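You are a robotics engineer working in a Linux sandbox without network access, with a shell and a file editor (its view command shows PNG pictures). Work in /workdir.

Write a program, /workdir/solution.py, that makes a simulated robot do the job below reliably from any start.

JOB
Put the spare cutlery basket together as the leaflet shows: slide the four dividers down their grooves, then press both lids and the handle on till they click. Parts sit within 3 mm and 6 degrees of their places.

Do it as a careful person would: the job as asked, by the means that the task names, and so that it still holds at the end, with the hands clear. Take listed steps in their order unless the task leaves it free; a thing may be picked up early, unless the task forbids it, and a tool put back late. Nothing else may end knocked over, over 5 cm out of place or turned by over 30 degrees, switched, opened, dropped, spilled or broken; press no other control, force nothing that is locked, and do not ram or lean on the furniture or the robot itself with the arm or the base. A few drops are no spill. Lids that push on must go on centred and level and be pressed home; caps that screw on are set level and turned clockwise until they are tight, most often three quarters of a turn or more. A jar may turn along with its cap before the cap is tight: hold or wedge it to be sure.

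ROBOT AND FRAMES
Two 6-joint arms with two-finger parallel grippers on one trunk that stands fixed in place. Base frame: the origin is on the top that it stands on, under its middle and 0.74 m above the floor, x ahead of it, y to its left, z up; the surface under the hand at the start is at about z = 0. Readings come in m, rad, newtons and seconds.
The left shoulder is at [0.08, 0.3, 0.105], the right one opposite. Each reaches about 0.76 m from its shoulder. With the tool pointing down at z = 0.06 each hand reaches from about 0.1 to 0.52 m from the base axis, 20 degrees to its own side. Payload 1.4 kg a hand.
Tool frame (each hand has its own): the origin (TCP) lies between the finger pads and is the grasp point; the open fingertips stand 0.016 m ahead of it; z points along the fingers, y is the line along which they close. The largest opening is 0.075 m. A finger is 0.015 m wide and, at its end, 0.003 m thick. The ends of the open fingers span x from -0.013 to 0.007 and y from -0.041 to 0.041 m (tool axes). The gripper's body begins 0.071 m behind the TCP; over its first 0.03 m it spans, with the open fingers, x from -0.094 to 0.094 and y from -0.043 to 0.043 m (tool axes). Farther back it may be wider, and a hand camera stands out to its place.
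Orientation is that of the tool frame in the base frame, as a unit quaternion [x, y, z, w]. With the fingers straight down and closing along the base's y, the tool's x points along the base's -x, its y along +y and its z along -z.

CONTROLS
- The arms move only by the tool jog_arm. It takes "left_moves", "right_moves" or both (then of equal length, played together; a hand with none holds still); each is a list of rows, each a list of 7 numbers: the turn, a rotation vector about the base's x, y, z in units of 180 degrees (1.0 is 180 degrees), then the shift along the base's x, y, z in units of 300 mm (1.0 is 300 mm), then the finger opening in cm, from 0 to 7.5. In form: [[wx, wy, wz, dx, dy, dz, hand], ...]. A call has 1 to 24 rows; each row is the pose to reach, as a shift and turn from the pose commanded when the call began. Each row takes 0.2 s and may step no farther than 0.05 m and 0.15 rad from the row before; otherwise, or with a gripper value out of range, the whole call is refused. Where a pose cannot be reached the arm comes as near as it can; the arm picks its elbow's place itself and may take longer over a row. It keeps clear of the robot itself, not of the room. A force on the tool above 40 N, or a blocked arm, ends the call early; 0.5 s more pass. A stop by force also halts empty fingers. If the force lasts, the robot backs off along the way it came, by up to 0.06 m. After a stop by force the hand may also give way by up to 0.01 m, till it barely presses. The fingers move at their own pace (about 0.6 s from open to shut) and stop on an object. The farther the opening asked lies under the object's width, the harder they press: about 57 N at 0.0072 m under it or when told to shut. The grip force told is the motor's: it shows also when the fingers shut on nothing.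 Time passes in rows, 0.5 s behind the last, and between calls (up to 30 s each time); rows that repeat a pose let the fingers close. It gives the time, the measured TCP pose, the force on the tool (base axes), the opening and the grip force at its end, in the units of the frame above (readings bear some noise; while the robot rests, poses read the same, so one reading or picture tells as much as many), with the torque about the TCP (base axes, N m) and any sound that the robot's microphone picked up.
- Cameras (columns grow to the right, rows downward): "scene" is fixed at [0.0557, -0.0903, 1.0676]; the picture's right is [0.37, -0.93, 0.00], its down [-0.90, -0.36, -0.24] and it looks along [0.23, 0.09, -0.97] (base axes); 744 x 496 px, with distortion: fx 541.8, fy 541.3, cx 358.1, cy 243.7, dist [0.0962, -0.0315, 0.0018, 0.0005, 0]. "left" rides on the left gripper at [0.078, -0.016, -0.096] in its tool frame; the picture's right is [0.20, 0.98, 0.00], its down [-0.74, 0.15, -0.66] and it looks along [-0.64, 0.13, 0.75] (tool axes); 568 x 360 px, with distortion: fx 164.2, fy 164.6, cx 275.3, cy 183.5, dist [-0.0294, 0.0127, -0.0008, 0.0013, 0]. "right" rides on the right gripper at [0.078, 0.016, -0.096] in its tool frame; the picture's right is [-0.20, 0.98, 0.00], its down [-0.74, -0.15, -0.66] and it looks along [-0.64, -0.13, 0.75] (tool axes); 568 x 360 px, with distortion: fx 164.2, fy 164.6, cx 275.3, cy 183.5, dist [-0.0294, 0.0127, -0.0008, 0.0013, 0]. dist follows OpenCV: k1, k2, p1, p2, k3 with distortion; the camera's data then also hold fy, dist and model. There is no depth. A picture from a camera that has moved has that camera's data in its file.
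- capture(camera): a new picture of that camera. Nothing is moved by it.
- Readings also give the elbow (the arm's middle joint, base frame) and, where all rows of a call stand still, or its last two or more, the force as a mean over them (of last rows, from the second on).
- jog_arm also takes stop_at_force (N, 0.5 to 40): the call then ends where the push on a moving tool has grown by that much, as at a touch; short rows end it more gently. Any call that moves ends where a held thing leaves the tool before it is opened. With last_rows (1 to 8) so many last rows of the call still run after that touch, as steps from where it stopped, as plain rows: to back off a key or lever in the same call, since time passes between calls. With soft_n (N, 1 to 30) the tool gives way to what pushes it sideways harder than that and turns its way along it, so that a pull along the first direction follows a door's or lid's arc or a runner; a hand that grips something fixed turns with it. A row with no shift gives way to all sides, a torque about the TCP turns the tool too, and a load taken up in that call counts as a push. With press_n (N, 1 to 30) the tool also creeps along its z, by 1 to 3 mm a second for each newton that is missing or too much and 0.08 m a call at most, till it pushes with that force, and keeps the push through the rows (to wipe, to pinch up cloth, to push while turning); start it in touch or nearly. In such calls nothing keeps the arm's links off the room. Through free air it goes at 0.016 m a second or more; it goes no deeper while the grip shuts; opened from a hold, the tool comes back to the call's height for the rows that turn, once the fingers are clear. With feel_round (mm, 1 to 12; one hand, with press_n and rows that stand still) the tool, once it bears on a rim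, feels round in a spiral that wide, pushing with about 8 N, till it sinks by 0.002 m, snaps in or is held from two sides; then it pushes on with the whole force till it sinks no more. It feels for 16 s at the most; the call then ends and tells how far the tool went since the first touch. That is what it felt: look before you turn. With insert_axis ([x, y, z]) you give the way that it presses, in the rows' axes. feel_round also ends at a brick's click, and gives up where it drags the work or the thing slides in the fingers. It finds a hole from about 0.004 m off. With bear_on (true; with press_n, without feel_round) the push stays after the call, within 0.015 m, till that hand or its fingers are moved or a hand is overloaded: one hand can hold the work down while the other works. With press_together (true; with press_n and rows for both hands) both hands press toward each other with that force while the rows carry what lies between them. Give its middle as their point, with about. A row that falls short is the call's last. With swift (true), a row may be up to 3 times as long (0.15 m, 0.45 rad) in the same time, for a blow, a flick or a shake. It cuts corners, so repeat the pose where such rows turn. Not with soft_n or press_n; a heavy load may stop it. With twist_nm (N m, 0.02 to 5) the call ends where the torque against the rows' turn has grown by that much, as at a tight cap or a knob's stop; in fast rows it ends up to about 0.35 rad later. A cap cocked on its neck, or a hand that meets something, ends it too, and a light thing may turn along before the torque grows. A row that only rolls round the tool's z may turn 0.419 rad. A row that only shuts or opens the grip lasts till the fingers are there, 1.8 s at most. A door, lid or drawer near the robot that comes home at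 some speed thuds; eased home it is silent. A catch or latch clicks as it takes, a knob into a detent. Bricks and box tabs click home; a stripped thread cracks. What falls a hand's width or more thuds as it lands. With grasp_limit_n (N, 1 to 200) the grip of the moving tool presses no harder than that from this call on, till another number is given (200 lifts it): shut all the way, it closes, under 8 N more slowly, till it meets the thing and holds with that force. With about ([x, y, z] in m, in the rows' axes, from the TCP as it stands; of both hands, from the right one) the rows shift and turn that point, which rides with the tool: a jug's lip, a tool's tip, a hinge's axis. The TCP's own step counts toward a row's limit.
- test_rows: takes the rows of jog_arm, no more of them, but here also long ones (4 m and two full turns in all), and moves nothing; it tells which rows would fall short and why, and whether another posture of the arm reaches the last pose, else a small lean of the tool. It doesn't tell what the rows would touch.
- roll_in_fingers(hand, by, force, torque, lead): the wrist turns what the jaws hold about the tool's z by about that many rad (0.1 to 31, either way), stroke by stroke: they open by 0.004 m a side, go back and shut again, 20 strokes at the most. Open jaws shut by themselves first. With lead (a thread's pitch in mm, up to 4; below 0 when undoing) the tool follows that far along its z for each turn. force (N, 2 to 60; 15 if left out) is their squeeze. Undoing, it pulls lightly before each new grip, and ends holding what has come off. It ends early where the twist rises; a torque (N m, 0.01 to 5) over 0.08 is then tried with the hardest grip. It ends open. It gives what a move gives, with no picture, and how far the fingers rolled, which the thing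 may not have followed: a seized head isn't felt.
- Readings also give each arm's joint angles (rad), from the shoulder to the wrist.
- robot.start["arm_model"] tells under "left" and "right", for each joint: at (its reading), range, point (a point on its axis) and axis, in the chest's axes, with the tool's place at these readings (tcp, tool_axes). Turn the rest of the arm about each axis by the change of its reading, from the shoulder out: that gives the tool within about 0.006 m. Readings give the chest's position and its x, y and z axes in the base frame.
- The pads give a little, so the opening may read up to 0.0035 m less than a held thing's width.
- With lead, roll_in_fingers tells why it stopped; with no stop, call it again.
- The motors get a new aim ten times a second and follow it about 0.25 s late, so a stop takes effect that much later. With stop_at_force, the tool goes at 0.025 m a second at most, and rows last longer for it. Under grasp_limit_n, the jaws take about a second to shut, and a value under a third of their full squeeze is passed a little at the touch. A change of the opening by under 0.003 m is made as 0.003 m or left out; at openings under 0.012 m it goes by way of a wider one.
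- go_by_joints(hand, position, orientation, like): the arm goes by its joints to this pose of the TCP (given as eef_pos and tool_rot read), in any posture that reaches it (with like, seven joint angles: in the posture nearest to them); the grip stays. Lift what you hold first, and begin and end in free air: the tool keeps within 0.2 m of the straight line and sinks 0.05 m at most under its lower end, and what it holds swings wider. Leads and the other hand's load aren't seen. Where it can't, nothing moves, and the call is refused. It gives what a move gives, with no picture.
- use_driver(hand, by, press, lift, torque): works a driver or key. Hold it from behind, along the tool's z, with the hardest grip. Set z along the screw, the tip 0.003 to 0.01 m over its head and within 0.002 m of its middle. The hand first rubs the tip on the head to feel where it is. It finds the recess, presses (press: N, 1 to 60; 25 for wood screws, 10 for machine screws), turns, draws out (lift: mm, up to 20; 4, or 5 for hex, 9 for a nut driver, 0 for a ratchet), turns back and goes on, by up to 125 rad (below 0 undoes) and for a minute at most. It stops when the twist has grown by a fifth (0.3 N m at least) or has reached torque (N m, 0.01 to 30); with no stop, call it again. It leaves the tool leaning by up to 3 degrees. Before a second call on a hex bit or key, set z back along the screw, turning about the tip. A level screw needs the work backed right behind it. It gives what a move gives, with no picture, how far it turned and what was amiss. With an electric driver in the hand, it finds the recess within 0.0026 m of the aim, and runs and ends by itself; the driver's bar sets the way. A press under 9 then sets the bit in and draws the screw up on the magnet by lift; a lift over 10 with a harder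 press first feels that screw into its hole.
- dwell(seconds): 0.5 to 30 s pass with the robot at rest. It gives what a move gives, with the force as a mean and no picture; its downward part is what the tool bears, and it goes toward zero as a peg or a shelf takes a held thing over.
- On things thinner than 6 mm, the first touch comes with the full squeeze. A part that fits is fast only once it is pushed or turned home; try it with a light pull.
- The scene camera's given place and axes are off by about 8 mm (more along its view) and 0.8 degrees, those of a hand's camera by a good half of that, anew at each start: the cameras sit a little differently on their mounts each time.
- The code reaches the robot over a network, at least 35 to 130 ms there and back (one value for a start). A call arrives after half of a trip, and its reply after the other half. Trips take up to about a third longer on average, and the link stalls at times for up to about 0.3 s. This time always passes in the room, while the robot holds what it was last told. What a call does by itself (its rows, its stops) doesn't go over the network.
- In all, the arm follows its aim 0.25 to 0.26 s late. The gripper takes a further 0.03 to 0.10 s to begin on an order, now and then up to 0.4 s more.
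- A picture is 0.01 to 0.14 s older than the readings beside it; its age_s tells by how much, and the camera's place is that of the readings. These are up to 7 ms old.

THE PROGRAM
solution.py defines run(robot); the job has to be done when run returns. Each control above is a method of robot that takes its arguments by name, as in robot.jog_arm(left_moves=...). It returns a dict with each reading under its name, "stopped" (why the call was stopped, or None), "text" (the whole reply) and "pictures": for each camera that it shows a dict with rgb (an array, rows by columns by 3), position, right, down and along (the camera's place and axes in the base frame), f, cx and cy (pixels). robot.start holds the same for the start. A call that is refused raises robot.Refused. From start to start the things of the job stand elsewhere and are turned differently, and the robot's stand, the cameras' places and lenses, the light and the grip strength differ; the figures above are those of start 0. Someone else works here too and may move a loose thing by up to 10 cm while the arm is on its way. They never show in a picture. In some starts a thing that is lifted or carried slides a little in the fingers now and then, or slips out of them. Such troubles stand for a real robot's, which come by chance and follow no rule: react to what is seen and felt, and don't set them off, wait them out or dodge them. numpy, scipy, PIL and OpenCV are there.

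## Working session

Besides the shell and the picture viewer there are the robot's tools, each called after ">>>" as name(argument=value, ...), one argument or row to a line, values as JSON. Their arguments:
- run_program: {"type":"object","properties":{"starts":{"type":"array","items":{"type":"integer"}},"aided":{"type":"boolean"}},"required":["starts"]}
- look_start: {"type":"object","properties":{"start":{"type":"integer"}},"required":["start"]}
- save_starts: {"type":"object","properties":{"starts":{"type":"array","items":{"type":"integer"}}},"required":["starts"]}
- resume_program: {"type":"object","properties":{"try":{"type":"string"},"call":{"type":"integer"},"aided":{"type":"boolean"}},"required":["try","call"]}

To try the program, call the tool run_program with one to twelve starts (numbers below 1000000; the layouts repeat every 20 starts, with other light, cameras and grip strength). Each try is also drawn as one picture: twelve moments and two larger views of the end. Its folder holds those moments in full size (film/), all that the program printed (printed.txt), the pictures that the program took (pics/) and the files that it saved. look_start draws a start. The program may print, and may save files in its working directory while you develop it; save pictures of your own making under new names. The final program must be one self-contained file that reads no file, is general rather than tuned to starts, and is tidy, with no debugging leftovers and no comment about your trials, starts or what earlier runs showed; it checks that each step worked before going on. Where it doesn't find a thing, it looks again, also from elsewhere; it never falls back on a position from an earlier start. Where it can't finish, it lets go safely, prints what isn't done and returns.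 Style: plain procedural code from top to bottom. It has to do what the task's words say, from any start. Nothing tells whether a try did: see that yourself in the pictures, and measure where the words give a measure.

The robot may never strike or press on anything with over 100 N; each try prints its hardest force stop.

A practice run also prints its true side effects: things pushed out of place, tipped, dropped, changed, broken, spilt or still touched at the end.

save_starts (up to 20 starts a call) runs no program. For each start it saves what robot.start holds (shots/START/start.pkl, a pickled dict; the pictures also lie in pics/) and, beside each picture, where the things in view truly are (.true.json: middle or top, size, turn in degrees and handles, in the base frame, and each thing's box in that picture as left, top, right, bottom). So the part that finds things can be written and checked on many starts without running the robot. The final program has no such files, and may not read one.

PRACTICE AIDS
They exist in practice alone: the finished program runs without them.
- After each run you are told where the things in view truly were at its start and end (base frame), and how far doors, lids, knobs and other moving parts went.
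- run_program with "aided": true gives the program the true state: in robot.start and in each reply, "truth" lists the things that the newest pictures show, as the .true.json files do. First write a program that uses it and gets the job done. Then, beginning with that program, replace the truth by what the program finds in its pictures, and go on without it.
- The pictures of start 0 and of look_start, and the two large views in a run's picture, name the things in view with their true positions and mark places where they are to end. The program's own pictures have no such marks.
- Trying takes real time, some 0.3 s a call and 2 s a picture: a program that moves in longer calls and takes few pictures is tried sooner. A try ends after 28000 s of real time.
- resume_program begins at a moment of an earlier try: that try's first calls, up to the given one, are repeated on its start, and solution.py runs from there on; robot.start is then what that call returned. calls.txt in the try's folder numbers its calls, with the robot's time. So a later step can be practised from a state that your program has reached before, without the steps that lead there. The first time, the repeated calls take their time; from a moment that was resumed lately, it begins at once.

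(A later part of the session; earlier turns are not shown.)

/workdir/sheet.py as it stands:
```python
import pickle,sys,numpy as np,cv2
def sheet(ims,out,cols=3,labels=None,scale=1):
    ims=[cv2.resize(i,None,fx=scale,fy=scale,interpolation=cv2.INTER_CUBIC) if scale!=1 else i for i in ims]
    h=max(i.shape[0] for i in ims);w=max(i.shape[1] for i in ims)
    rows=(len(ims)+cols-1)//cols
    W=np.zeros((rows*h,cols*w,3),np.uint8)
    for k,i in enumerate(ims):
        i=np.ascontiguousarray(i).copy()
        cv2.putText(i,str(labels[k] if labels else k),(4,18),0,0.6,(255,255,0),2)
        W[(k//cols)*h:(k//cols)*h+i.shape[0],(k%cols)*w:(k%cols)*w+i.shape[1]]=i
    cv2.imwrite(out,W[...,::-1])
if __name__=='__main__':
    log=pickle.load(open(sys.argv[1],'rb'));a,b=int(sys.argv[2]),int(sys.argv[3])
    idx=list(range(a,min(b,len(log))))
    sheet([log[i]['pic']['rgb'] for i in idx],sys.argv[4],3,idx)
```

>>> run_program(
  starts=[803,807,802,812,813,814,815,816,817,818,819,800],
)

```text
start 803: the program ran to its end; ended at 648 s after 309 calls; force stops 0; side effects: none; picture: runs/027_start803/film.png
truly, at the start (base frame, m): basket divider middle [0.293, 0.235, 0.061], turned -90.0 degrees; basket divider middle [0.293, 0.29, 0.061], turned -90.0 degrees; basket divider middle [0.293, 0.345, 0.061], turned -90.0 degrees; basket divider middle [0.293, 0.4, 0.061], turned -90.0 degrees; grid lid middle [0.278, -0.245, 0.035], turned -90.0 degrees; grid lid middle [0.368, -0.245, 0.035], turned -90.0 degrees; bow handle middle [0.388, 0.275, 0.073], turned -90.0 degrees; basket shell middle [0.243, 0.035, 0.067], turned -90.0 degrees; basket kit board middle [0.313, 0.035, 0.022], turned -90.0 degrees; basket leaflet middle [0.6, 0.038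, 0.133], turned -90.0 degrees
truly, at the end (base frame, m): basket divider middle [0.215, 0.0, 0.065], turned -90.0 degrees; basket divider middle [0.27, -0.001, 0.065], turned -90.0 degrees; basket divider middle [0.216, 0.071, 0.065], turned -90.0 degrees; basket divider middle [0.27, 0.071, 0.065], turned -91.0 degrees; grid lid middle [0.215, 0.036, 0.118], turned -90.0 degrees; grid lid middle [0.27, 0.036, 0.118], turned -90.0 degrees; bow handle middle [0.242, 0.036, 0.141], turned -90.0 degrees; basket shell middle [0.242, 0.036, 0.067], turned -90.0 degrees; basket kit board middle [0.313, 0.035, 0.022], turned -90.0 degrees

start 807: the program ran to its end; ended at 743 s after 332 calls; force stops 0; side effects: none; picture: runs/027_start807/film.png
truly, at the start (base frame, m): basket divider middle [0.293, 0.085, 0.061], turned -90.0 degrees; basket divider middle [0.293, 0.14, 0.061], turned -90.0 degrees; basket divider middle [0.293, 0.195, 0.061], turned -90.0 degrees; basket divider middle [0.293, 0.25, 0.061], turned -90.0 degrees; grid lid middle [0.278, -0.395, 0.035], turned -90.0 degrees; grid lid middle [0.368, -0.395, 0.035], turned -90.0 degrees; bow handle middle [0.388, 0.125, 0.073], turned -90.0 degrees; basket leaflet middle [0.595, -0.177, 0.133], turned -88.0 degrees; basket kit board middle [0.313, -0.115, 0.022], turned -90.0 degrees; basket shell middle [0.243, -0.115, 0.067], turned -90.0 degrees
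truly, at the end (base frame, m): basket divider middle [0.215, -0.15, 0.065], turned -90.0 degrees; basket divider middle [0.27, -0.151, 0.065], turned -89.0 degrees; basket divider middle [0.215, -0.078, 0.065], turned -90.0 degrees; basket divider middle [0.27, -0.078, 0.065], turned -90.0 degrees; grid lid middle [0.215, -0.114, 0.118], turned -90.0 degrees; grid lid middle [0.27, -0.114, 0.118], turned -90.0 degrees; bow handle middle [0.243, -0.114, 0.141], turned -90.0 degrees; basket shell middle [0.243, -0.114, 0.067], turned -90.0 degrees; basket kit board middle [0.313, -0.115, 0.022], turned -90.0 degrees; basket leaflet middle [0.595, -0.177, 0.133], turned -88.0 degrees

start 802: the program ran to its end; ended at 768 s after 296 calls; force stops 0; side effects: none; picture: runs/027_start802/film.png
truly, at the start (base frame, m): basket divider middle [0.343, 0.135, 0.061], turned -90.0 degrees; basket divider middle [0.343, 0.19, 0.061], turned -90.0 degrees; basket divider middle [0.343, 0.245, 0.061], turned -90.0 degrees; basket divider middle [0.343, 0.3, 0.061], turned -90.0 degrees; grid lid middle [0.328, -0.345, 0.035], turned -90.0 degrees; grid lid middle [0.418, -0.345, 0.035], turned -90.0 degrees; bow handle middle [0.438, 0.175, 0.073], turned -90.0 degrees; basket kit board middle [0.363, -0.065, 0.022], turned -90.0 degrees; basket shell middle [0.293, -0.065, 0.067], turned -90.0 degrees; basket leaflet middle [0.643, -0.152, 0.133], turned -89.0 degrees
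truly, at the end (base frame, m): basket divider middle [0.265, -0.1, 0.065], turned -90.0 degrees; basket divider middle [0.32, -0.1, 0.065], turned -90.0 degrees; basket divider middle [0.266, -0.028, 0.065], turned -90.0 degrees; basket divider middle [0.321, -0.028, 0.065], turned -90.0 degrees; grid lid middle [0.265, -0.065, 0.118], turned -90.0 degrees; grid lid middle [0.32, -0.065, 0.118], turned -90.0 degrees; bow handle middle [0.293, -0.065, 0.141], turned -90.0 degrees; basket shell middle [0.293, -0.065, 0.067], turned -90.0 degrees; basket kit board middle [0.363, -0.065, 0.022], turned -90.0 degrees; basket leaflet middle [0.643, -0.152, 0.133], turned -89.0 degrees
divider 1: it has shifted in the fingers

start 812: the program ran to its end; ended at 780 s after 365 calls; force stops 0; side effects: none; picture: runs/027_start812/film.png
truly, at the start (base frame, m): basket divider middle [0.293, 0.135, 0.061], turned -90.0 degrees; basket divider middle [0.293, 0.19, 0.061], turned -90.0 degrees; basket divider middle [0.293, 0.245, 0.061], turned -90.0 degrees; basket divider middle [0.293, 0.3, 0.061], turned -90.0 degrees; grid lid middle [0.278, -0.345, 0.035], turned -90.0 degrees; grid lid middle [0.368, -0.345, 0.035], turned -90.0 degrees; bow handle middle [0.388, 0.175, 0.073], turned -90.0 degrees; basket kit board middle [0.313, -0.065, 0.022], turned -90.0 degrees; basket leaflet middle [0.598, -0.092, 0.133], turned -91.0 degrees; basket shell middle [0.243, -0.065, 0.067], turned -90.0 degrees
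truly, at the end (base frame, m): basket divider middle [0.215, -0.101, 0.065], turned -90.0 degrees; basket divider middle [0.27, -0.101, 0.065], turned -90.0 degrees; basket divider middle [0.215, -0.028, 0.065], turned -90.0 degrees; basket divider middle [0.269, -0.029, 0.065], turned -90.0 degrees; grid lid middle [0.215, -0.064, 0.118], turned -90.0 degrees; grid lid middle [0.27, -0.064, 0.118], turned -90.0 degrees; bow handle middle [0.242, -0.064, 0.141], turned -90.0 degrees; basket shell middle [0.242, -0.064, 0.067], turned -90.0 degrees; basket kit board middle [0.313, -0.065, 0.022], turned -90.0 degrees

start 813: the program ran to its end; ended at 760 s after 347 calls; force stops 0; side effects: none; picture: runs/027_start813/film.png
truly, at the start (base frame, m): basket divider middle [0.343, 0.085, 0.061], turned -90.0 degrees; basket divider middle [0.343, 0.14, 0.061], turned -90.0 degrees; basket divider middle [0.343, 0.195, 0.061], turned -90.0 degrees; basket divider middle [0.343, 0.25, 0.061], turned -90.0 degrees; grid lid middle [0.328, -0.395, 0.035], turned -90.0 degrees; grid lid middle [0.418, -0.395, 0.035], turned -90.0 degrees; bow handle middle [0.438, 0.125, 0.073], turned -90.0 degrees; basket kit board middle [0.363, -0.115, 0.022], turned -90.0 degrees; basket shell middle [0.293, -0.115, 0.067], turned -90.0 degrees; basket leaflet middle [0.638, -0.105, 0.133], turned -89.0 degrees
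truly, at the end (base frame, m): basket divider middle [0.264, -0.15, 0.065], turned -90.0 degrees; basket divider middle [0.319, -0.15, 0.065], turned -91.0 degrees; basket divider middle [0.264, -0.078, 0.065], turned -90.0 degrees; basket divider middle [0.319, -0.078, 0.065], turned -90.0 degrees; grid lid middle [0.265, -0.114, 0.118], turned -90.0 degrees; grid lid middle [0.32, -0.114, 0.118], turned -90.0 degrees; bow handle middle [0.292, -0.114, 0.141], turned -90.0 degrees; basket shell middle [0.292, -0.114, 0.067], turned -90.0 degrees; basket kit board middle [0.363, -0.115, 0.022], turned -90.0 degrees
divider 3: it has shifted in the fingers
divider 3: it isn't seen to have gone in, so it is lifted again
handle: it has shifted in the fingers

start 814: the program ran to its end; ended at 691 s after 307 calls; force stops 0; side effects: none; picture: runs/027_start814/film.png
truly, at the start (base frame, m): basket divider middle [0.293, 0.185, 0.061], turned -90.0 degrees; basket divider middle [0.293, 0.24, 0.061], turned -90.0 degrees; basket divider middle [0.293, 0.295, 0.061], turned -90.0 degrees; basket divider middle [0.293, 0.35, 0.061], turned -90.0 degrees; grid lid middle [0.278, -0.295, 0.035], turned -90.0 degrees; grid lid middle [0.368, -0.295, 0.035], turned -90.0 degrees; bow handle middle [0.388, 0.225, 0.073], turned -90.0 degrees; basket kit board middle [0.313, -0.015, 0.022], turned -90.0 degrees; basket shell middle [0.243, -0.015, 0.067], turned -90.0 degrees; basket leaflet middle [0.596, 0.022, 0.133], turned -90.0 degrees
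truly, at the end (base frame, m): basket divider middle [0.216, -0.05, 0.065], turned -90.0 degrees; basket divider middle [0.27, -0.05, 0.065], turned -90.0 degrees; basket divider middle [0.215, 0.022, 0.065], turned -90.0 degrees; basket divider middle [0.271, 0.022, 0.065], turned -90.0 degrees; grid lid middle [0.215, -0.015, 0.118], turned -90.0 degrees; grid lid middle [0.27, -0.015, 0.118], turned -90.0 degrees; bow handle middle [0.243, -0.015, 0.141], turned -90.0 degrees; basket shell middle [0.243, -0.015, 0.067], turned -90.0 degrees; basket kit board middle [0.313, -0.015, 0.022], turned -90.0 degrees
lid 1: it isn't seen to have gone in, so it is lifted again

start 815: the program ran to its end; ended at 760 s after 344 calls; force stops 0; side effects: none; picture: runs/027_start815/film.png
truly, at the start (base frame, m): basket divider middle [0.343, 0.135, 0.061], turned -90.0 degrees; basket divider middle [0.343, 0.19, 0.061], turned -90.0 degrees; basket divider middle [0.343, 0.245, 0.061], turned -90.0 degrees; basket divider middle [0.343, 0.3, 0.061], turned -90.0 degrees; grid lid middle [0.328, -0.345, 0.035], turned -90.0 degrees; grid lid middle [0.418, -0.345, 0.035], turned -90.0 degrees; bow handle middle [0.438, 0.175, 0.073], turned -90.0 degrees; basket shell middle [0.293, -0.065, 0.067], turned -90.0 degrees; basket kit board middle [0.363, -0.065, 0.022], turned -90.0 degrees; basket leaflet middle [0.641, -0.035, 0.133], turned -89.0 degrees
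truly, at the end (base frame, m): basket divider middle [0.266, -0.1, 0.065], turned -90.0 degrees; basket divider middle [0.319, -0.101, 0.065], turned -90.0 degrees; basket divider middle [0.266, -0.029, 0.065], turned -90.0 degrees; basket divider middle [0.321, -0.029, 0.065], turned -90.0 degrees; grid lid middle [0.265, -0.065, 0.118], turned -90.0 degrees; grid lid middle [0.32, -0.065, 0.118], turned -90.0 degrees; bow handle middle [0.293, -0.065, 0.141], turned -90.0 degrees; basket shell middle [0.293, -0.065, 0.067], turned -90.0 degrees; basket kit board middle [0.363, -0.065, 0.022], turned -90.0 degrees

start 816: the program ran to its end; ended at 566 s after 260 calls; force stops 0; side effects: none; picture: runs/027_start816/film.png
truly, at the start (base frame, m): basket divider middle [0.293, 0.135, 0.061], turned -90.0 degrees; basket divider middle [0.293, 0.19, 0.061], turned -90.0 degrees; basket divider middle [0.293, 0.245, 0.061], turned -90.0 degrees; basket divider middle [0.293, 0.3, 0.061], turned -90.0 degrees; grid lid middle [0.278, -0.345, 0.035], turned -90.0 degrees; grid lid middle [0.368, -0.345, 0.035], turned -90.0 degrees; bow handle middle [0.388, 0.175, 0.073], turned -90.0 degrees; basket kit board middle [0.313, -0.065, 0.022], turned -90.0 degrees; basket shell middle [0.243, -0.065, 0.067], turned -90.0 degrees; basket leaflet middle [0.588, -0.065, 0.133], turned -90.0 degrees
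truly, at the end (base frame, m): basket divider middle [0.214, -0.1, 0.065], turned -90.0 degrees; basket divider middle [0.27, -0.1, 0.065], turned -90.0 degrees; basket divider middle [0.214, -0.028, 0.065], turned -90.0 degrees; basket divider middle [0.269, -0.028, 0.065], turned -90.0 degrees; grid lid middle [0.215, -0.064, 0.118], turned -90.0 degrees; grid lid middle [0.27, -0.064, 0.118], turned -90.0 degrees; bow handle middle [0.243, -0.064, 0.141], turned -90.0 degrees; basket shell middle [0.243, -0.064, 0.067], turned -90.0 degrees; basket kit board middle [0.313, -0.065, 0.022], turned -90.0 degrees

start 817: the program ran to its end; ended at 677 s after 306 calls; force stops 0; side effects: none; picture: runs/027_start817/film.png
truly, at the start (base frame, m): basket divider middle [0.343, 0.235, 0.061], turned -90.0 degrees; basket divider middle [0.343, 0.29, 0.061], turned -90.0 degrees; basket divider middle [0.343, 0.345, 0.061], turned -90.0 degrees; basket divider middle [0.343, 0.4, 0.061], turned -90.0 degrees; grid lid middle [0.328, -0.245, 0.035], turned -90.0 degrees; grid lid middle [0.418, -0.245, 0.035], turned -90.0 degrees; bow handle middle [0.445, 0.275, 0.073], turned -90.0 degrees; basket kit board middle [0.363, 0.035, 0.022], turned -90.0 degrees; basket shell middle [0.293, 0.035, 0.067], turned -90.0 degrees; basket leaflet middle [0.641, 0.059, 0.133], turned -89.0 degrees
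truly, at the end (base frame, m): basket divider middle [0.265, 0.0, 0.065], turned -90.0 degrees; basket divider middle [0.319, -0.001, 0.065], turned -91.0 degrees; basket divider middle [0.265, 0.072, 0.065], turned -90.0 degrees; basket divider middle [0.32, 0.071, 0.065], turned -90.0 degrees; grid lid middle [0.265, 0.036, 0.118], turned -90.0 degrees; grid lid middle [0.32, 0.035, 0.118], turned -90.0 degrees; bow handle middle [0.293, 0.035, 0.141], turned -90.0 degrees; basket shell middle [0.293, 0.035, 0.067], turned -90.0 degrees; basket kit board middle [0.363, 0.035, 0.022], turned -90.0 degrees
divider 3: it has shifted in the fingers
handle: it has shifted in the fingers

start 818: the program ran to its end; ended at 797 s after 285 calls; force stops 0; side effects: none; picture: runs/027_start818/film.png
truly, at the start (base frame, m): basket divider middle [0.343, 0.135, 0.061], turned -90.0 degrees; basket divider middle [0.343, 0.19, 0.061], turned -90.0 degrees; basket divider middle [0.343, 0.245, 0.061], turned -90.0 degrees; basket divider middle [0.343, 0.3, 0.061], turned -90.0 degrees; grid lid middle [0.328, -0.345, 0.035], turned -90.0 degrees; grid lid middle [0.418, -0.345, 0.035], turned -90.0 degrees; bow handle middle [0.438, 0.175, 0.073], turned -90.0 degrees; basket kit board middle [0.363, -0.065, 0.022], turned -90.0 degrees; basket shell middle [0.293, -0.065, 0.067], turned -90.0 degrees; basket leaflet middle [0.638, -0.065, 0.133], turned -90.0 degrees
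truly, at the end (base frame, m): basket divider middle [0.266, -0.101, 0.065], turned -90.0 degrees; basket divider middle [0.32, -0.101, 0.065], turned -90.0 degrees; basket divider middle [0.266, -0.029, 0.065], turned -90.0 degrees; basket divider middle [0.321, -0.029, 0.065], turned -90.0 degrees; grid lid middle [0.266, -0.065, 0.118], turned -90.0 degrees; grid lid middle [0.321, -0.065, 0.118], turned -90.0 degrees; bow handle middle [0.293, -0.065, 0.141], turned -90.0 degrees; basket shell middle [0.293, -0.065, 0.067], turned -90.0 degrees; basket kit board middle [0.363, -0.065, 0.022], turned -90.0 degrees

start 819: the program ran to its end; ended at 761 s after 366 calls; force stops 0; side effects: none; picture: runs/027_start819/film.png
truly, at the start (base frame, m): basket divider middle [0.343, 0.135, 0.061], turned -90.0 degrees; basket divider middle [0.343, 0.19, 0.061], turned -90.0 degrees; basket divider middle [0.343, 0.245, 0.061], turned -90.0 degrees; basket divider middle [0.343, 0.3, 0.061], turned -90.0 degrees; grid lid middle [0.328, -0.345, 0.035], turned -90.0 degrees; grid lid middle [0.418, -0.345, 0.035], turned -90.0 degrees; bow handle middle [0.438, 0.175, 0.073], turned -90.0 degrees; basket shell middle [0.293, -0.065, 0.067], turned -90.0 degrees; basket kit board middle [0.363, -0.065, 0.022], turned -90.0 degrees; basket leaflet middle [0.638, -0.065, 0.133], turned -90.0 degrees
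truly, at the end (base frame, m): basket divider middle [0.265, -0.101, 0.065], turned -90.0 degrees; basket divider middle [0.321, -0.101, 0.065], turned -90.0 degrees; basket divider middle [0.265, -0.029, 0.065], turned -90.0 degrees; basket divider middle [0.32, -0.028, 0.065], turned -90.0 degrees; grid lid middle [0.265, -0.065, 0.118], turned -90.0 degrees; grid lid middle [0.32, -0.065, 0.118], turned -90.0 degrees; bow handle middle [0.293, -0.065, 0.141], turned -90.0 degrees; basket shell middle [0.293, -0.065, 0.067], turned -90.0 degrees; basket kit board middle [0.363, -0.065, 0.022], turned -90.0 degrees
handle: it isn't seen to have gone in, so it is lifted again

start 800: the program ran to its end; ended at 776 s after 314 calls; force stops 0; side effects: none; picture: runs/027_start800/film.png
truly, at the start (base frame, m): basket divider middle [0.343, 0.135, 0.061], turned -90.0 degrees; basket divider middle [0.343, 0.19, 0.061], turned -90.0 degrees; basket divider middle [0.343, 0.245, 0.061], turned -90.0 degrees; basket divider middle [0.343, 0.3, 0.061], turned -90.0 degrees; grid lid middle [0.328, -0.345, 0.035], turned -90.0 degrees; grid lid middle [0.418, -0.345, 0.035], turned -90.0 degrees; bow handle middle [0.438, 0.175, 0.073], turned -90.0 degrees; basket shell middle [0.293, -0.065, 0.067], turned -90.0 degrees; basket kit board middle [0.363, -0.065, 0.022], turned -90.0 degrees; basket leaflet middle [0.644, -0.056, 0.133], turned -88.0 degrees
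truly, at the end (base frame, m): basket divider middle [0.266, -0.101, 0.065], turned -90.0 degrees; basket divider middle [0.32, -0.101, 0.065], turned -90.0 degrees; basket divider middle [0.265, -0.028, 0.065], turned -90.0 degrees; basket divider middle [0.321, -0.029, 0.065], turned -90.0 degrees; grid lid middle [0.265, -0.065, 0.118], turned -90.0 degrees; grid lid middle [0.32, -0.065, 0.118], turned -90.0 degrees; bow handle middle [0.293, -0.065, 0.141], turned -90.0 degrees; basket shell middle [0.293, -0.065, 0.067], turned -90.0 degrees; basket kit board middle [0.363, -0.065, 0.022], turned -90.0 degrees
lid 1: it isn't seen to have gone in, so it is lifted again
```

```bash
cd /workdir && cp solution.py final_027.py && cp -r src src_027
```

```text
(no output)
```

View /workdir/runs/027_start813/film.png

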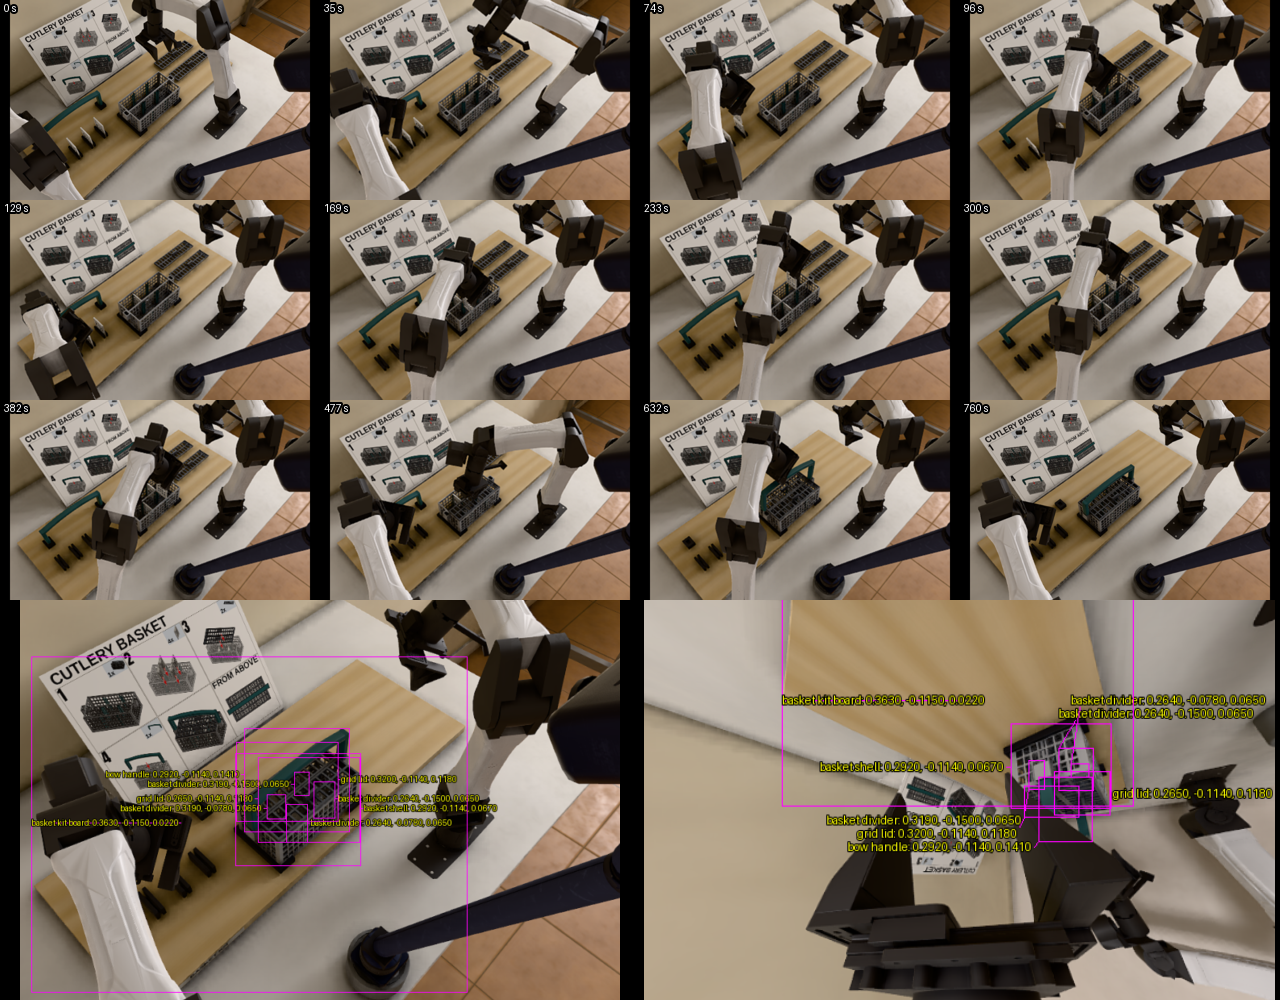

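>>> run_program(
  starts=[901,904,905,906,908,909,910,911,923,927,935,939],
)

```text
start 901: the program ran to its end; ended at 740 s after 347 calls; force stops 0; side effects: none; picture: runs/028_start901/film.png
truly, at the start (base frame, m): basket divider middle [0.343, 0.135, 0.061], turned -90.0 degrees; basket divider middle [0.343, 0.19, 0.061], turned -90.0 degrees; basket divider middle [0.343, 0.245, 0.061], turned -90.0 degrees; basket divider middle [0.343, 0.3, 0.061], turned -90.0 degrees; grid lid middle [0.328, -0.345, 0.035], turned -90.0 degrees; grid lid middle [0.418, -0.345, 0.035], turned -90.0 degrees; bow handle middle [0.438, 0.175, 0.073], turned -90.0 degrees; basket shell middle [0.293, -0.065, 0.067], turned -90.0 degrees; basket kit board middle [0.363, -0.065, 0.022], turned -90.0 degrees; basket leaflet middle [0.648, -0.091, 0.133], turned -89.0 degrees
truly, at the end (base frame, m): basket divider middle [0.265, -0.1, 0.065], turned -90.0 degrees; basket divider middle [0.32, -0.101, 0.065], turned -90.0 degrees; basket divider middle [0.265, -0.028, 0.065], turned -90.0 degrees; basket divider middle [0.319, -0.028, 0.065], turned -90.0 degrees; grid lid middle [0.265, -0.064, 0.118], turned -90.0 degrees; grid lid middle [0.32, -0.064, 0.118], turned -90.0 degrees; bow handle middle [0.292, -0.064, 0.141], turned -90.0 degrees; basket shell middle [0.292, -0.064, 0.067], turned -90.0 degrees; basket kit board middle [0.363, -0.065, 0.022], turned -90.0 degrees

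start 904: the program ran to its end; ended at 660 s after 303 calls; force stops 0; side effects: none; picture: runs/028_start904/film.png
truly, at the start (base frame, m): basket divider middle [0.293, 0.185, 0.061], turned -90.0 degrees; basket divider middle [0.293, 0.24, 0.061], turned -90.0 degrees; basket divider middle [0.293, 0.295, 0.061], turned -90.0 degrees; basket divider middle [0.293, 0.35, 0.061], turned -90.0 degrees; grid lid middle [0.278, -0.295, 0.035], turned -90.0 degrees; grid lid middle [0.368, -0.295, 0.035], turned -90.0 degrees; bow handle middle [0.388, 0.225, 0.073], turned -90.0 degrees; basket kit board middle [0.313, -0.015, 0.022], turned -90.0 degrees; basket shell middle [0.243, -0.015, 0.067], turned -90.0 degrees; basket leaflet middle [0.595, -0.005, 0.133], turned -90.0 degrees
truly, at the end (base frame, m): basket divider middle [0.216, -0.051, 0.065], turned -90.0 degrees; basket divider middle [0.27, -0.051, 0.065], turned -90.0 degrees; basket divider middle [0.216, 0.021, 0.065], turned -90.0 degrees; basket divider middle [0.271, 0.021, 0.065], turned -90.0 degrees; grid lid middle [0.215, -0.014, 0.118], turned -90.0 degrees; grid lid middle [0.27, -0.015, 0.118], turned -90.0 degrees; bow handle middle [0.243, -0.015, 0.141], turned -90.0 degrees; basket shell middle [0.243, -0.015, 0.067], turned -90.0 degrees; basket kit board middle [0.313, -0.015, 0.022], turned -90.0 degrees

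start 905: the program ran to its end; ended at 766 s after 353 calls; force stops 0; side effects: none; picture: runs/028_start905/film.png
truly, at the start (base frame, m): basket divider middle [0.343, 0.235, 0.061], turned -90.0 degrees; basket divider middle [0.343, 0.29, 0.061], turned -90.0 degrees; basket divider middle [0.343, 0.345, 0.061], turned -90.0 degrees; basket divider middle [0.343, 0.4, 0.061], turned -90.0 degrees; grid lid middle [0.328, -0.245, 0.035], turned -90.0 degrees; grid lid middle [0.418, -0.245, 0.035], turned -90.0 degrees; bow handle middle [0.445, 0.275, 0.073], turned -90.0 degrees; basket shell middle [0.293, 0.035, 0.067], turned -90.0 degrees; basket kit board middle [0.363, 0.035, 0.022], turned -90.0 degrees; basket leaflet middle [0.641, 0.019, 0.133], turned -90.0 degrees
truly, at the end (base frame, m): basket divider middle [0.265, -0.001, 0.065], turned -90.0 degrees; basket divider middle [0.32, -0.001, 0.065], turned -90.0 degrees; basket divider middle [0.266, 0.071, 0.065], turned -90.0 degrees; basket divider middle [0.321, 0.071, 0.065], turned -90.0 degrees; grid lid middle [0.266, 0.035, 0.118], turned -90.0 degrees; grid lid middle [0.321, 0.035, 0.118], turned -90.0 degrees; bow handle middle [0.293, 0.035, 0.141], turned -90.0 degrees; basket shell middle [0.293, 0.035, 0.067], turned -90.0 degrees; basket kit board middle [0.363, 0.035, 0.022], turned -90.0 degrees
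lid 2: it isn't seen to have gone in, so it is lifted again
handle: it has shifted in the fingers

start 906: the program ran to its end; ended at 796 s after 367 calls; force stops 0; side effects: none; picture: runs/028_start906/film.png
truly, at the start (base frame, m): basket divider middle [0.293, 0.135, 0.061], turned -90.0 degrees; basket divider middle [0.293, 0.19, 0.061], turned -90.0 degrees; basket divider middle [0.293, 0.245, 0.061], turned -90.0 degrees; basket divider middle [0.293, 0.3, 0.061], turned -90.0 degrees; grid lid middle [0.278, -0.345, 0.035], turned -90.0 degrees; grid lid middle [0.368, -0.345, 0.035], turned -90.0 degrees; bow handle middle [0.388, 0.175, 0.073], turned -90.0 degrees; basket leaflet middle [0.592, -0.106, 0.133], turned -90.0 degrees; basket kit board middle [0.313, -0.065, 0.022], turned -90.0 degrees; basket shell middle [0.243, -0.065, 0.067], turned -90.0 degrees
truly, at the end (base frame, m): basket divider middle [0.217, -0.1, 0.065], turned -90.0 degrees; basket divider middle [0.271, -0.1, 0.065], turned -90.0 degrees; basket divider middle [0.217, -0.028, 0.065], turned -90.0 degrees; basket divider middle [0.271, -0.028, 0.065], turned -90.0 degrees; grid lid middle [0.216, -0.065, 0.118], turned -90.0 degrees; grid lid middle [0.271, -0.065, 0.118], turned -90.0 degrees; bow handle middle [0.244, -0.065, 0.141], turned -90.0 degrees; basket shell middle [0.244, -0.065, 0.067], turned -90.0 degrees; basket kit board middle [0.313, -0.065, 0.022], turned -90.0 degrees; basket leaflet middle [0.592, -0.106, 0.133], turned -90.0 degrees
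lid 1: it isn't seen to have gone in, so it is lifted again

start 908: the program ran to its end; ended at 934 s after 386 calls; force stops 0; side effects: none; picture: runs/028_start908/film.png
truly, at the start (base frame, m): basket divider middle [0.343, 0.085, 0.061], turned -90.0 degrees; basket divider middle [0.343, 0.14, 0.061], turned -90.0 degrees; basket divider middle [0.343, 0.195, 0.061], turned -90.0 degrees; basket divider middle [0.343, 0.25, 0.061], turned -90.0 degrees; grid lid middle [0.328, -0.395, 0.035], turned -90.0 degrees; grid lid middle [0.418, -0.395, 0.035], turned -90.0 degrees; bow handle middle [0.438, 0.125, 0.073], turned -90.0 degrees; basket kit board middle [0.363, -0.115, 0.022], turned -90.0 degrees; basket shell middle [0.293, -0.115, 0.067], turned -90.0 degrees; basket leaflet middle [0.638, -0.115, 0.133], turned -90.0 degrees
truly, at the end (base frame, m): basket divider middle [0.266, -0.151, 0.065], turned -90.0 degrees; basket divider middle [0.32, -0.151, 0.065], turned -90.0 degrees; basket divider middle [0.265, -0.078, 0.065], turned -90.0 degrees; basket divider middle [0.321, -0.079, 0.065], turned -90.0 degrees; grid lid middle [0.266, -0.115, 0.118], turned -90.0 degrees; grid lid middle [0.321, -0.115, 0.118], turned -90.0 degrees; bow handle middle [0.293, -0.115, 0.141], turned -90.0 degrees; basket shell middle [0.293, -0.115, 0.067], turned -90.0 degrees; basket kit board middle [0.363, -0.115, 0.022], turned -90.0 degrees
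lid 1: it isn't seen to have gone in, so it is lifted again

start 909: the program ran to its end; ended at 701 s after 311 calls; force stops 0; side effects: none; picture: runs/028_start909/film.png
truly, at the start (base frame, m): basket divider middle [0.293, 0.085, 0.061], turned -90.0 degrees; basket divider middle [0.293, 0.14, 0.061], turned -90.0 degrees; basket divider middle [0.293, 0.195, 0.061], turned -90.0 degrees; basket divider middle [0.293, 0.25, 0.061], turned -90.0 degrees; grid lid middle [0.278, -0.395, 0.035], turned -90.0 degrees; grid lid middle [0.368, -0.395, 0.035], turned -90.0 degrees; bow handle middle [0.388, 0.125, 0.073], turned -90.0 degrees; basket kit board middle [0.313, -0.115, 0.022], turned -90.0 degrees; basket shell middle [0.243, -0.115, 0.067], turned -90.0 degrees; basket leaflet middle [0.595, -0.111, 0.133], turned -90.0 degrees
truly, at the end (base frame, m): basket divider middle [0.215, -0.151, 0.065], turned -91.0 degrees; basket divider middle [0.269, -0.151, 0.065], turned -90.0 degrees; basket divider middle [0.215, -0.078, 0.065], turned -90.0 degrees; basket divider middle [0.27, -0.079, 0.065], turned -90.0 degrees; grid lid middle [0.215, -0.114, 0.118], turned -90.0 degrees; grid lid middle [0.27, -0.115, 0.118], turned -90.0 degrees; bow handle middle [0.243, -0.115, 0.141], turned -90.0 degrees; basket shell middle [0.243, -0.115, 0.067], turned -90.0 degrees; basket kit board middle [0.313, -0.115, 0.022], turned -90.0 degrees

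start 910: the program ran to its end; ended at 699 s after 280 calls; force stops 0; side effects: none; picture: runs/028_start910/film.png
truly, at the start (base frame, m): basket divider middle [0.343, 0.135, 0.061], turned -90.0 degrees; basket divider middle [0.343, 0.19, 0.061], turned -90.0 degrees; basket divider middle [0.343, 0.245, 0.061], turned -90.0 degrees; basket divider middle [0.343, 0.3, 0.061], turned -90.0 degrees; grid lid middle [0.328, -0.345, 0.035], turned -90.0 degrees; grid lid middle [0.418, -0.345, 0.035], turned -90.0 degrees; bow handle middle [0.438, 0.175, 0.073], turned -90.0 degrees; basket kit board middle [0.363, -0.065, 0.022], turned -90.0 degrees; basket shell middle [0.293, -0.065, 0.067], turned -90.0 degrees; basket leaflet middle [0.641, -0.065, 0.133], turned -90.0 degrees
truly, at the end (base frame, m): basket divider middle [0.266, -0.101, 0.065], turned -90.0 degrees; basket divider middle [0.32, -0.101, 0.065], turned -90.0 degrees; basket divider middle [0.266, -0.028, 0.065], turned -90.0 degrees; basket divider middle [0.321, -0.028, 0.065], turned -90.0 degrees; grid lid middle [0.266, -0.065, 0.118], turned -90.0 degrees; grid lid middle [0.321, -0.065, 0.118], turned -90.0 degrees; bow handle middle [0.293, -0.065, 0.141], turned -90.0 degrees; basket shell middle [0.293, -0.065, 0.067], turned -90.0 degrees; basket kit board middle [0.363, -0.065, 0.022], turned -90.0 degrees

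start 911: the program ran to its end; ended at 838 s after 354 calls; force stops 0; side effects: none; picture: runs/028_start911/film.png
truly, at the start (base frame, m): basket divider middle [0.343, 0.085, 0.061], turned -90.0 degrees; basket divider middle [0.343, 0.14, 0.061], turned -90.0 degrees; basket divider middle [0.343, 0.195, 0.061], turned -90.0 degrees; basket divider middle [0.343, 0.25, 0.061], turned -90.0 degrees; grid lid middle [0.328, -0.395, 0.035], turned -90.0 degrees; grid lid middle [0.418, -0.395, 0.035], turned -90.0 degrees; bow handle middle [0.438, 0.125, 0.073], turned -90.0 degrees; basket kit board middle [0.363, -0.115, 0.022], turned -90.0 degrees; basket shell middle [0.293, -0.115, 0.067], turned -90.0 degrees; basket leaflet middle [0.643, -0.124, 0.133], turned -89.0 degrees
truly, at the end (base frame, m): basket divider middle [0.265, -0.15, 0.065], turned -91.0 degrees; basket divider middle [0.32, -0.15, 0.065], turned -90.0 degrees; basket divider middle [0.265, -0.078, 0.065], turned -90.0 degrees; basket divider middle [0.32, -0.078, 0.065], turned -90.0 degrees; grid lid middle [0.265, -0.114, 0.118], turned -90.0 degrees; grid lid middle [0.32, -0.115, 0.118], turned -90.0 degrees; bow handle middle [0.293, -0.115, 0.141], turned -90.0 degrees; basket shell middle [0.293, -0.115, 0.067], turned -90.0 degrees; basket kit board middle [0.363, -0.115, 0.022], turned -90.0 degrees
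handle: it slipped out of the fingers

start 923: the program ran to its end; ended at 738 s after 325 calls; force stops 0; side effects: none; picture: runs/028_start923/film.png
truly, at the start (base frame, m): basket divider middle [0.293, 0.235, 0.061], turned -90.0 degrees; basket divider middle [0.293, 0.29, 0.061], turned -90.0 degrees; basket divider middle [0.293, 0.345, 0.061], turned -90.0 degrees; basket divider middle [0.293, 0.4, 0.061], turned -90.0 degrees; grid lid middle [0.278, -0.245, 0.035], turned -90.0 degrees; grid lid middle [0.368, -0.245, 0.035], turned -90.0 degrees; bow handle middle [0.388, 0.275, 0.073], turned -90.0 degrees; basket shell middle [0.243, 0.035, 0.067], turned -90.0 degrees; basket kit board middle [0.313, 0.035, 0.022], turned -90.0 degrees; basket leaflet middle [0.6, 0.038, 0.133], turned -90.0 degrees
truly, at the end (base frame, m): basket divider middle [0.215, 0.0, 0.065], turned -90.0 degrees; basket divider middle [0.27, -0.001, 0.065], turned -90.0 degrees; basket divider middle [0.214, 0.071, 0.065], turned -90.0 degrees; basket divider middle [0.271, 0.072, 0.065], turned -90.0 degrees; grid lid middle [0.215, 0.035, 0.118], turned -90.0 degrees; grid lid middle [0.27, 0.035, 0.118], turned -90.0 degrees; bow handle middle [0.243, 0.035, 0.141], turned -90.0 degrees; basket shell middle [0.243, 0.035, 0.067], turned -90.0 degrees; basket kit board middle [0.313, 0.035, 0.022], turned -90.0 degrees
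divider 2: it has shifted in the fingers
lid 1: it isn't where it was

start 927: the program ran to its end; ended at 671 s after 311 calls; force stops 0; side effects: none; picture: runs/028_start927/film.png
truly, at the start (base frame, m): basket divider middle [0.293, 0.085, 0.061], turned -90.0 degrees; basket divider middle [0.293, 0.14, 0.061], turned -90.0 degrees; basket divider middle [0.293, 0.195, 0.061], turned -90.0 degrees; basket divider middle [0.293, 0.25, 0.061], turned -90.0 degrees; grid lid middle [0.278, -0.395, 0.035], turned -90.0 degrees; grid lid middle [0.368, -0.395, 0.035], turned -90.0 degrees; bow handle middle [0.388, 0.125, 0.073], turned -90.0 degrees; basket leaflet middle [0.595, -0.177, 0.133], turned -88.0 degrees; basket kit board middle [0.313, -0.115, 0.022], turned -90.0 degrees; basket shell middle [0.243, -0.115, 0.067], turned -90.0 degrees
truly, at the end (base frame, m): basket divider middle [0.215, -0.15, 0.065], turned -90.0 degrees; basket divider middle [0.271, -0.151, 0.065], turned -90.0 degrees; basket divider middle [0.216, -0.079, 0.065], turned -90.0 degrees; basket divider middle [0.271, -0.079, 0.065], turned -90.0 degrees; grid lid middle [0.215, -0.114, 0.118], turned -90.0 degrees; grid lid middle [0.27, -0.115, 0.118], turned -90.0 degrees; bow handle middle [0.243, -0.115, 0.141], turned -90.0 degrees; basket shell middle [0.243, -0.115, 0.067], turned -90.0 degrees; basket kit board middle [0.313, -0.115, 0.022], turned -90.0 degrees; basket leaflet middle [0.595, -0.177, 0.133], turned -88.0 degrees

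start 935: the program ran to its end; ended at 689 s after 300 calls; force stops 0; side effects: none; picture: runs/028_start935/film.png
truly, at the start (base frame, m): basket divider middle [0.343, 0.135, 0.061], turned -90.0 degrees; basket divider middle [0.343, 0.19, 0.061], turned -90.0 degrees; basket divider middle [0.343, 0.245, 0.061], turned -90.0 degrees; basket divider middle [0.343, 0.3, 0.061], turned -90.0 degrees; grid lid middle [0.328, -0.345, 0.035], turned -90.0 degrees; grid lid middle [0.418, -0.345, 0.035], turned -90.0 degrees; bow handle middle [0.438, 0.175, 0.073], turned -90.0 degrees; basket shell middle [0.293, -0.065, 0.067], turned -90.0 degrees; basket kit board middle [0.363, -0.065, 0.022], turned -90.0 degrees; basket leaflet middle [0.641, -0.035, 0.133], turned -89.0 degrees
truly, at the end (base frame, m): basket divider middle [0.264, -0.101, 0.065], turned -90.0 degrees; basket divider middle [0.32, -0.101, 0.065], turned -90.0 degrees; basket divider middle [0.265, -0.029, 0.065], turned -90.0 degrees; basket divider middle [0.319, -0.029, 0.065], turned -90.0 degrees; grid lid middle [0.265, -0.065, 0.118], turned -90.0 degrees; grid lid middle [0.32, -0.065, 0.118], turned -90.0 degrees; bow handle middle [0.293, -0.065, 0.141], turned -90.0 degrees; basket shell middle [0.293, -0.065, 0.067], turned -90.0 degrees; basket kit board middle [0.363, -0.065, 0.022], turned -90.0 degrees

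start 939: the program ran to its end; ended at 1072 s after 456 calls; force stops 0; side effects: none; picture: runs/028_start939/film.png
truly, at the start (base frame, m): basket divider middle [0.343, 0.135, 0.061], turned -90.0 degrees; basket divider middle [0.343, 0.19, 0.061], turned -90.0 degrees; basket divider middle [0.343, 0.245, 0.061], turned -90.0 degrees; basket divider middle [0.343, 0.3, 0.061], turned -90.0 degrees; grid lid middle [0.328, -0.345, 0.035], turned -90.0 degrees; grid lid middle [0.418, -0.345, 0.035], turned -90.0 degrees; bow handle middle [0.438, 0.175, 0.073], turned -90.0 degrees; basket shell middle [0.293, -0.065, 0.067], turned -90.0 degrees; basket kit board middle [0.363, -0.065, 0.022], turned -90.0 degrees; basket leaflet middle [0.638, -0.065, 0.133], turned -90.0 degrees
truly, at the end (base frame, m): basket divider middle [0.265, -0.101, 0.065], turned -90.0 degrees; basket divider middle [0.321, -0.101, 0.065], turned -90.0 degrees; basket divider middle [0.266, -0.029, 0.065], turned -90.0 degrees; basket divider middle [0.32, -0.028, 0.065], turned -90.0 degrees; grid lid middle [0.265, -0.065, 0.118], turned -91.0 degrees; grid lid middle [0.32, -0.065, 0.118], turned -91.0 degrees; bow handle middle [0.293, -0.065, 0.141], turned -91.0 degrees; basket shell middle [0.293, -0.065, 0.067], turned -90.0 degrees; basket kit board middle [0.363, -0.065, 0.022], turned -90.0 degrees
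handle: it isn't seen to have gone in, so it is lifted again
handle: it isn't seen to have gone in, so it is lifted again
handle: it isn't seen to have gone in, so it is lifted again
handle: it isn't seen to have gone in, so it is lifted again
```

```bash
cd /workdir; tail -75 runs/028_start911/calls.txt | cut -c1-150; cat pics.py
```

```text
280 587.6 s jog_arm
281 587.7 s capture
282 592.9 s jog_arm
283 597.2 s jog_arm
284 597.3 s capture
285 628.6 s jog_arm
286 632.2 s jog_arm
287 632.4 s capture
288 637.1 s jog_arm
289 637.2 s capture
290 640.1 s jog_arm
291 640.2 s capture
292 644.7 s jog_arm
293 646.1 s jog_arm
294 646.3 s capture
295 653.0 s jog_arm
296 653.2 s capture
297 662.9 s jog_arm
298 663.0 s capture
299 672.6 s jog_arm
300 672.9 s capture
301 681.6 s jog_arm
302 684.9 s jog_arm
303 686.1 s jog_arm
304 687.6 s jog_arm
305 687.7 s capture
306 695.8 s capture
307 701.3 s jog_arm
308 701.4 s capture
309 708.5 s capture
310 711.9 s jog_arm
311 712.0 s capture
312 719.0 s capture
313 721.6 s jog_arm
314 721.7 s capture
315 729.0 s capture
316 731.6 s jog_arm
317 731.8 s capture
318 738.6 s capture
319 741.1 s jog_arm
320 741.2 s capture
321 748.1 s capture
322 750.5 s jog_arm
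323 750.6 s capture
324 757.7 s capture
325 760.2 s jog_arm
326 760.3 s capture
327 767.1 s capture
328 769.8 s jog_arm
329 769.9 s capture
330 777.0 s capture
331 779.5 s jog_arm
332 779.6 s capture
333 785.8 s capture
334 788.0 s jog_arm
335 789.3 s jog_arm
336 790.5 s jog_arm
337 791.7 s jog_arm
338 791.9 s capture
339 797.7 s capture
340 800.9 s jog_arm
341 802.5 s jog_arm
342 804.2 s jog_arm
343 805.8 s jog_arm
344 809.1 s jog_arm
345 809.3 s capture
346 818.9 s jog_arm
347 820.3 s jog_arm
348 820.5 s capture
349 826.8 s jog_arm
350 830.1 s jog_arm
351 831.8 s jog_arm
352 833.0 s jog_arm
353 836.7 s jog_arm
354 838.0 s jog_arm
import sys,glob,cv2,numpy as np
from sheet import sheet
fs=sorted(glob.glob('runs/%s/pics/*_left.png'%sys.argv[1])+glob.glob('runs/%s/pics/*_right.png'%sys.argv[1]))
a,b=int(sys.argv[2]),int(sys.argv[3]); x0,y0,x1,y1=eval(sys.argv[4])
fs=[f for f in fs if a<=int(f.split('/')[-1][:3])<=b]
sheet([np.uint8(255*(cv2.imread(f)[y0:y1,x0:x1,::-1]/255.)**.75) for f in fs],'v/a.png',int(sys.argv[6]),[f.split('/')[-1][:5] for f in fs],float(sys.argv[5]))
```

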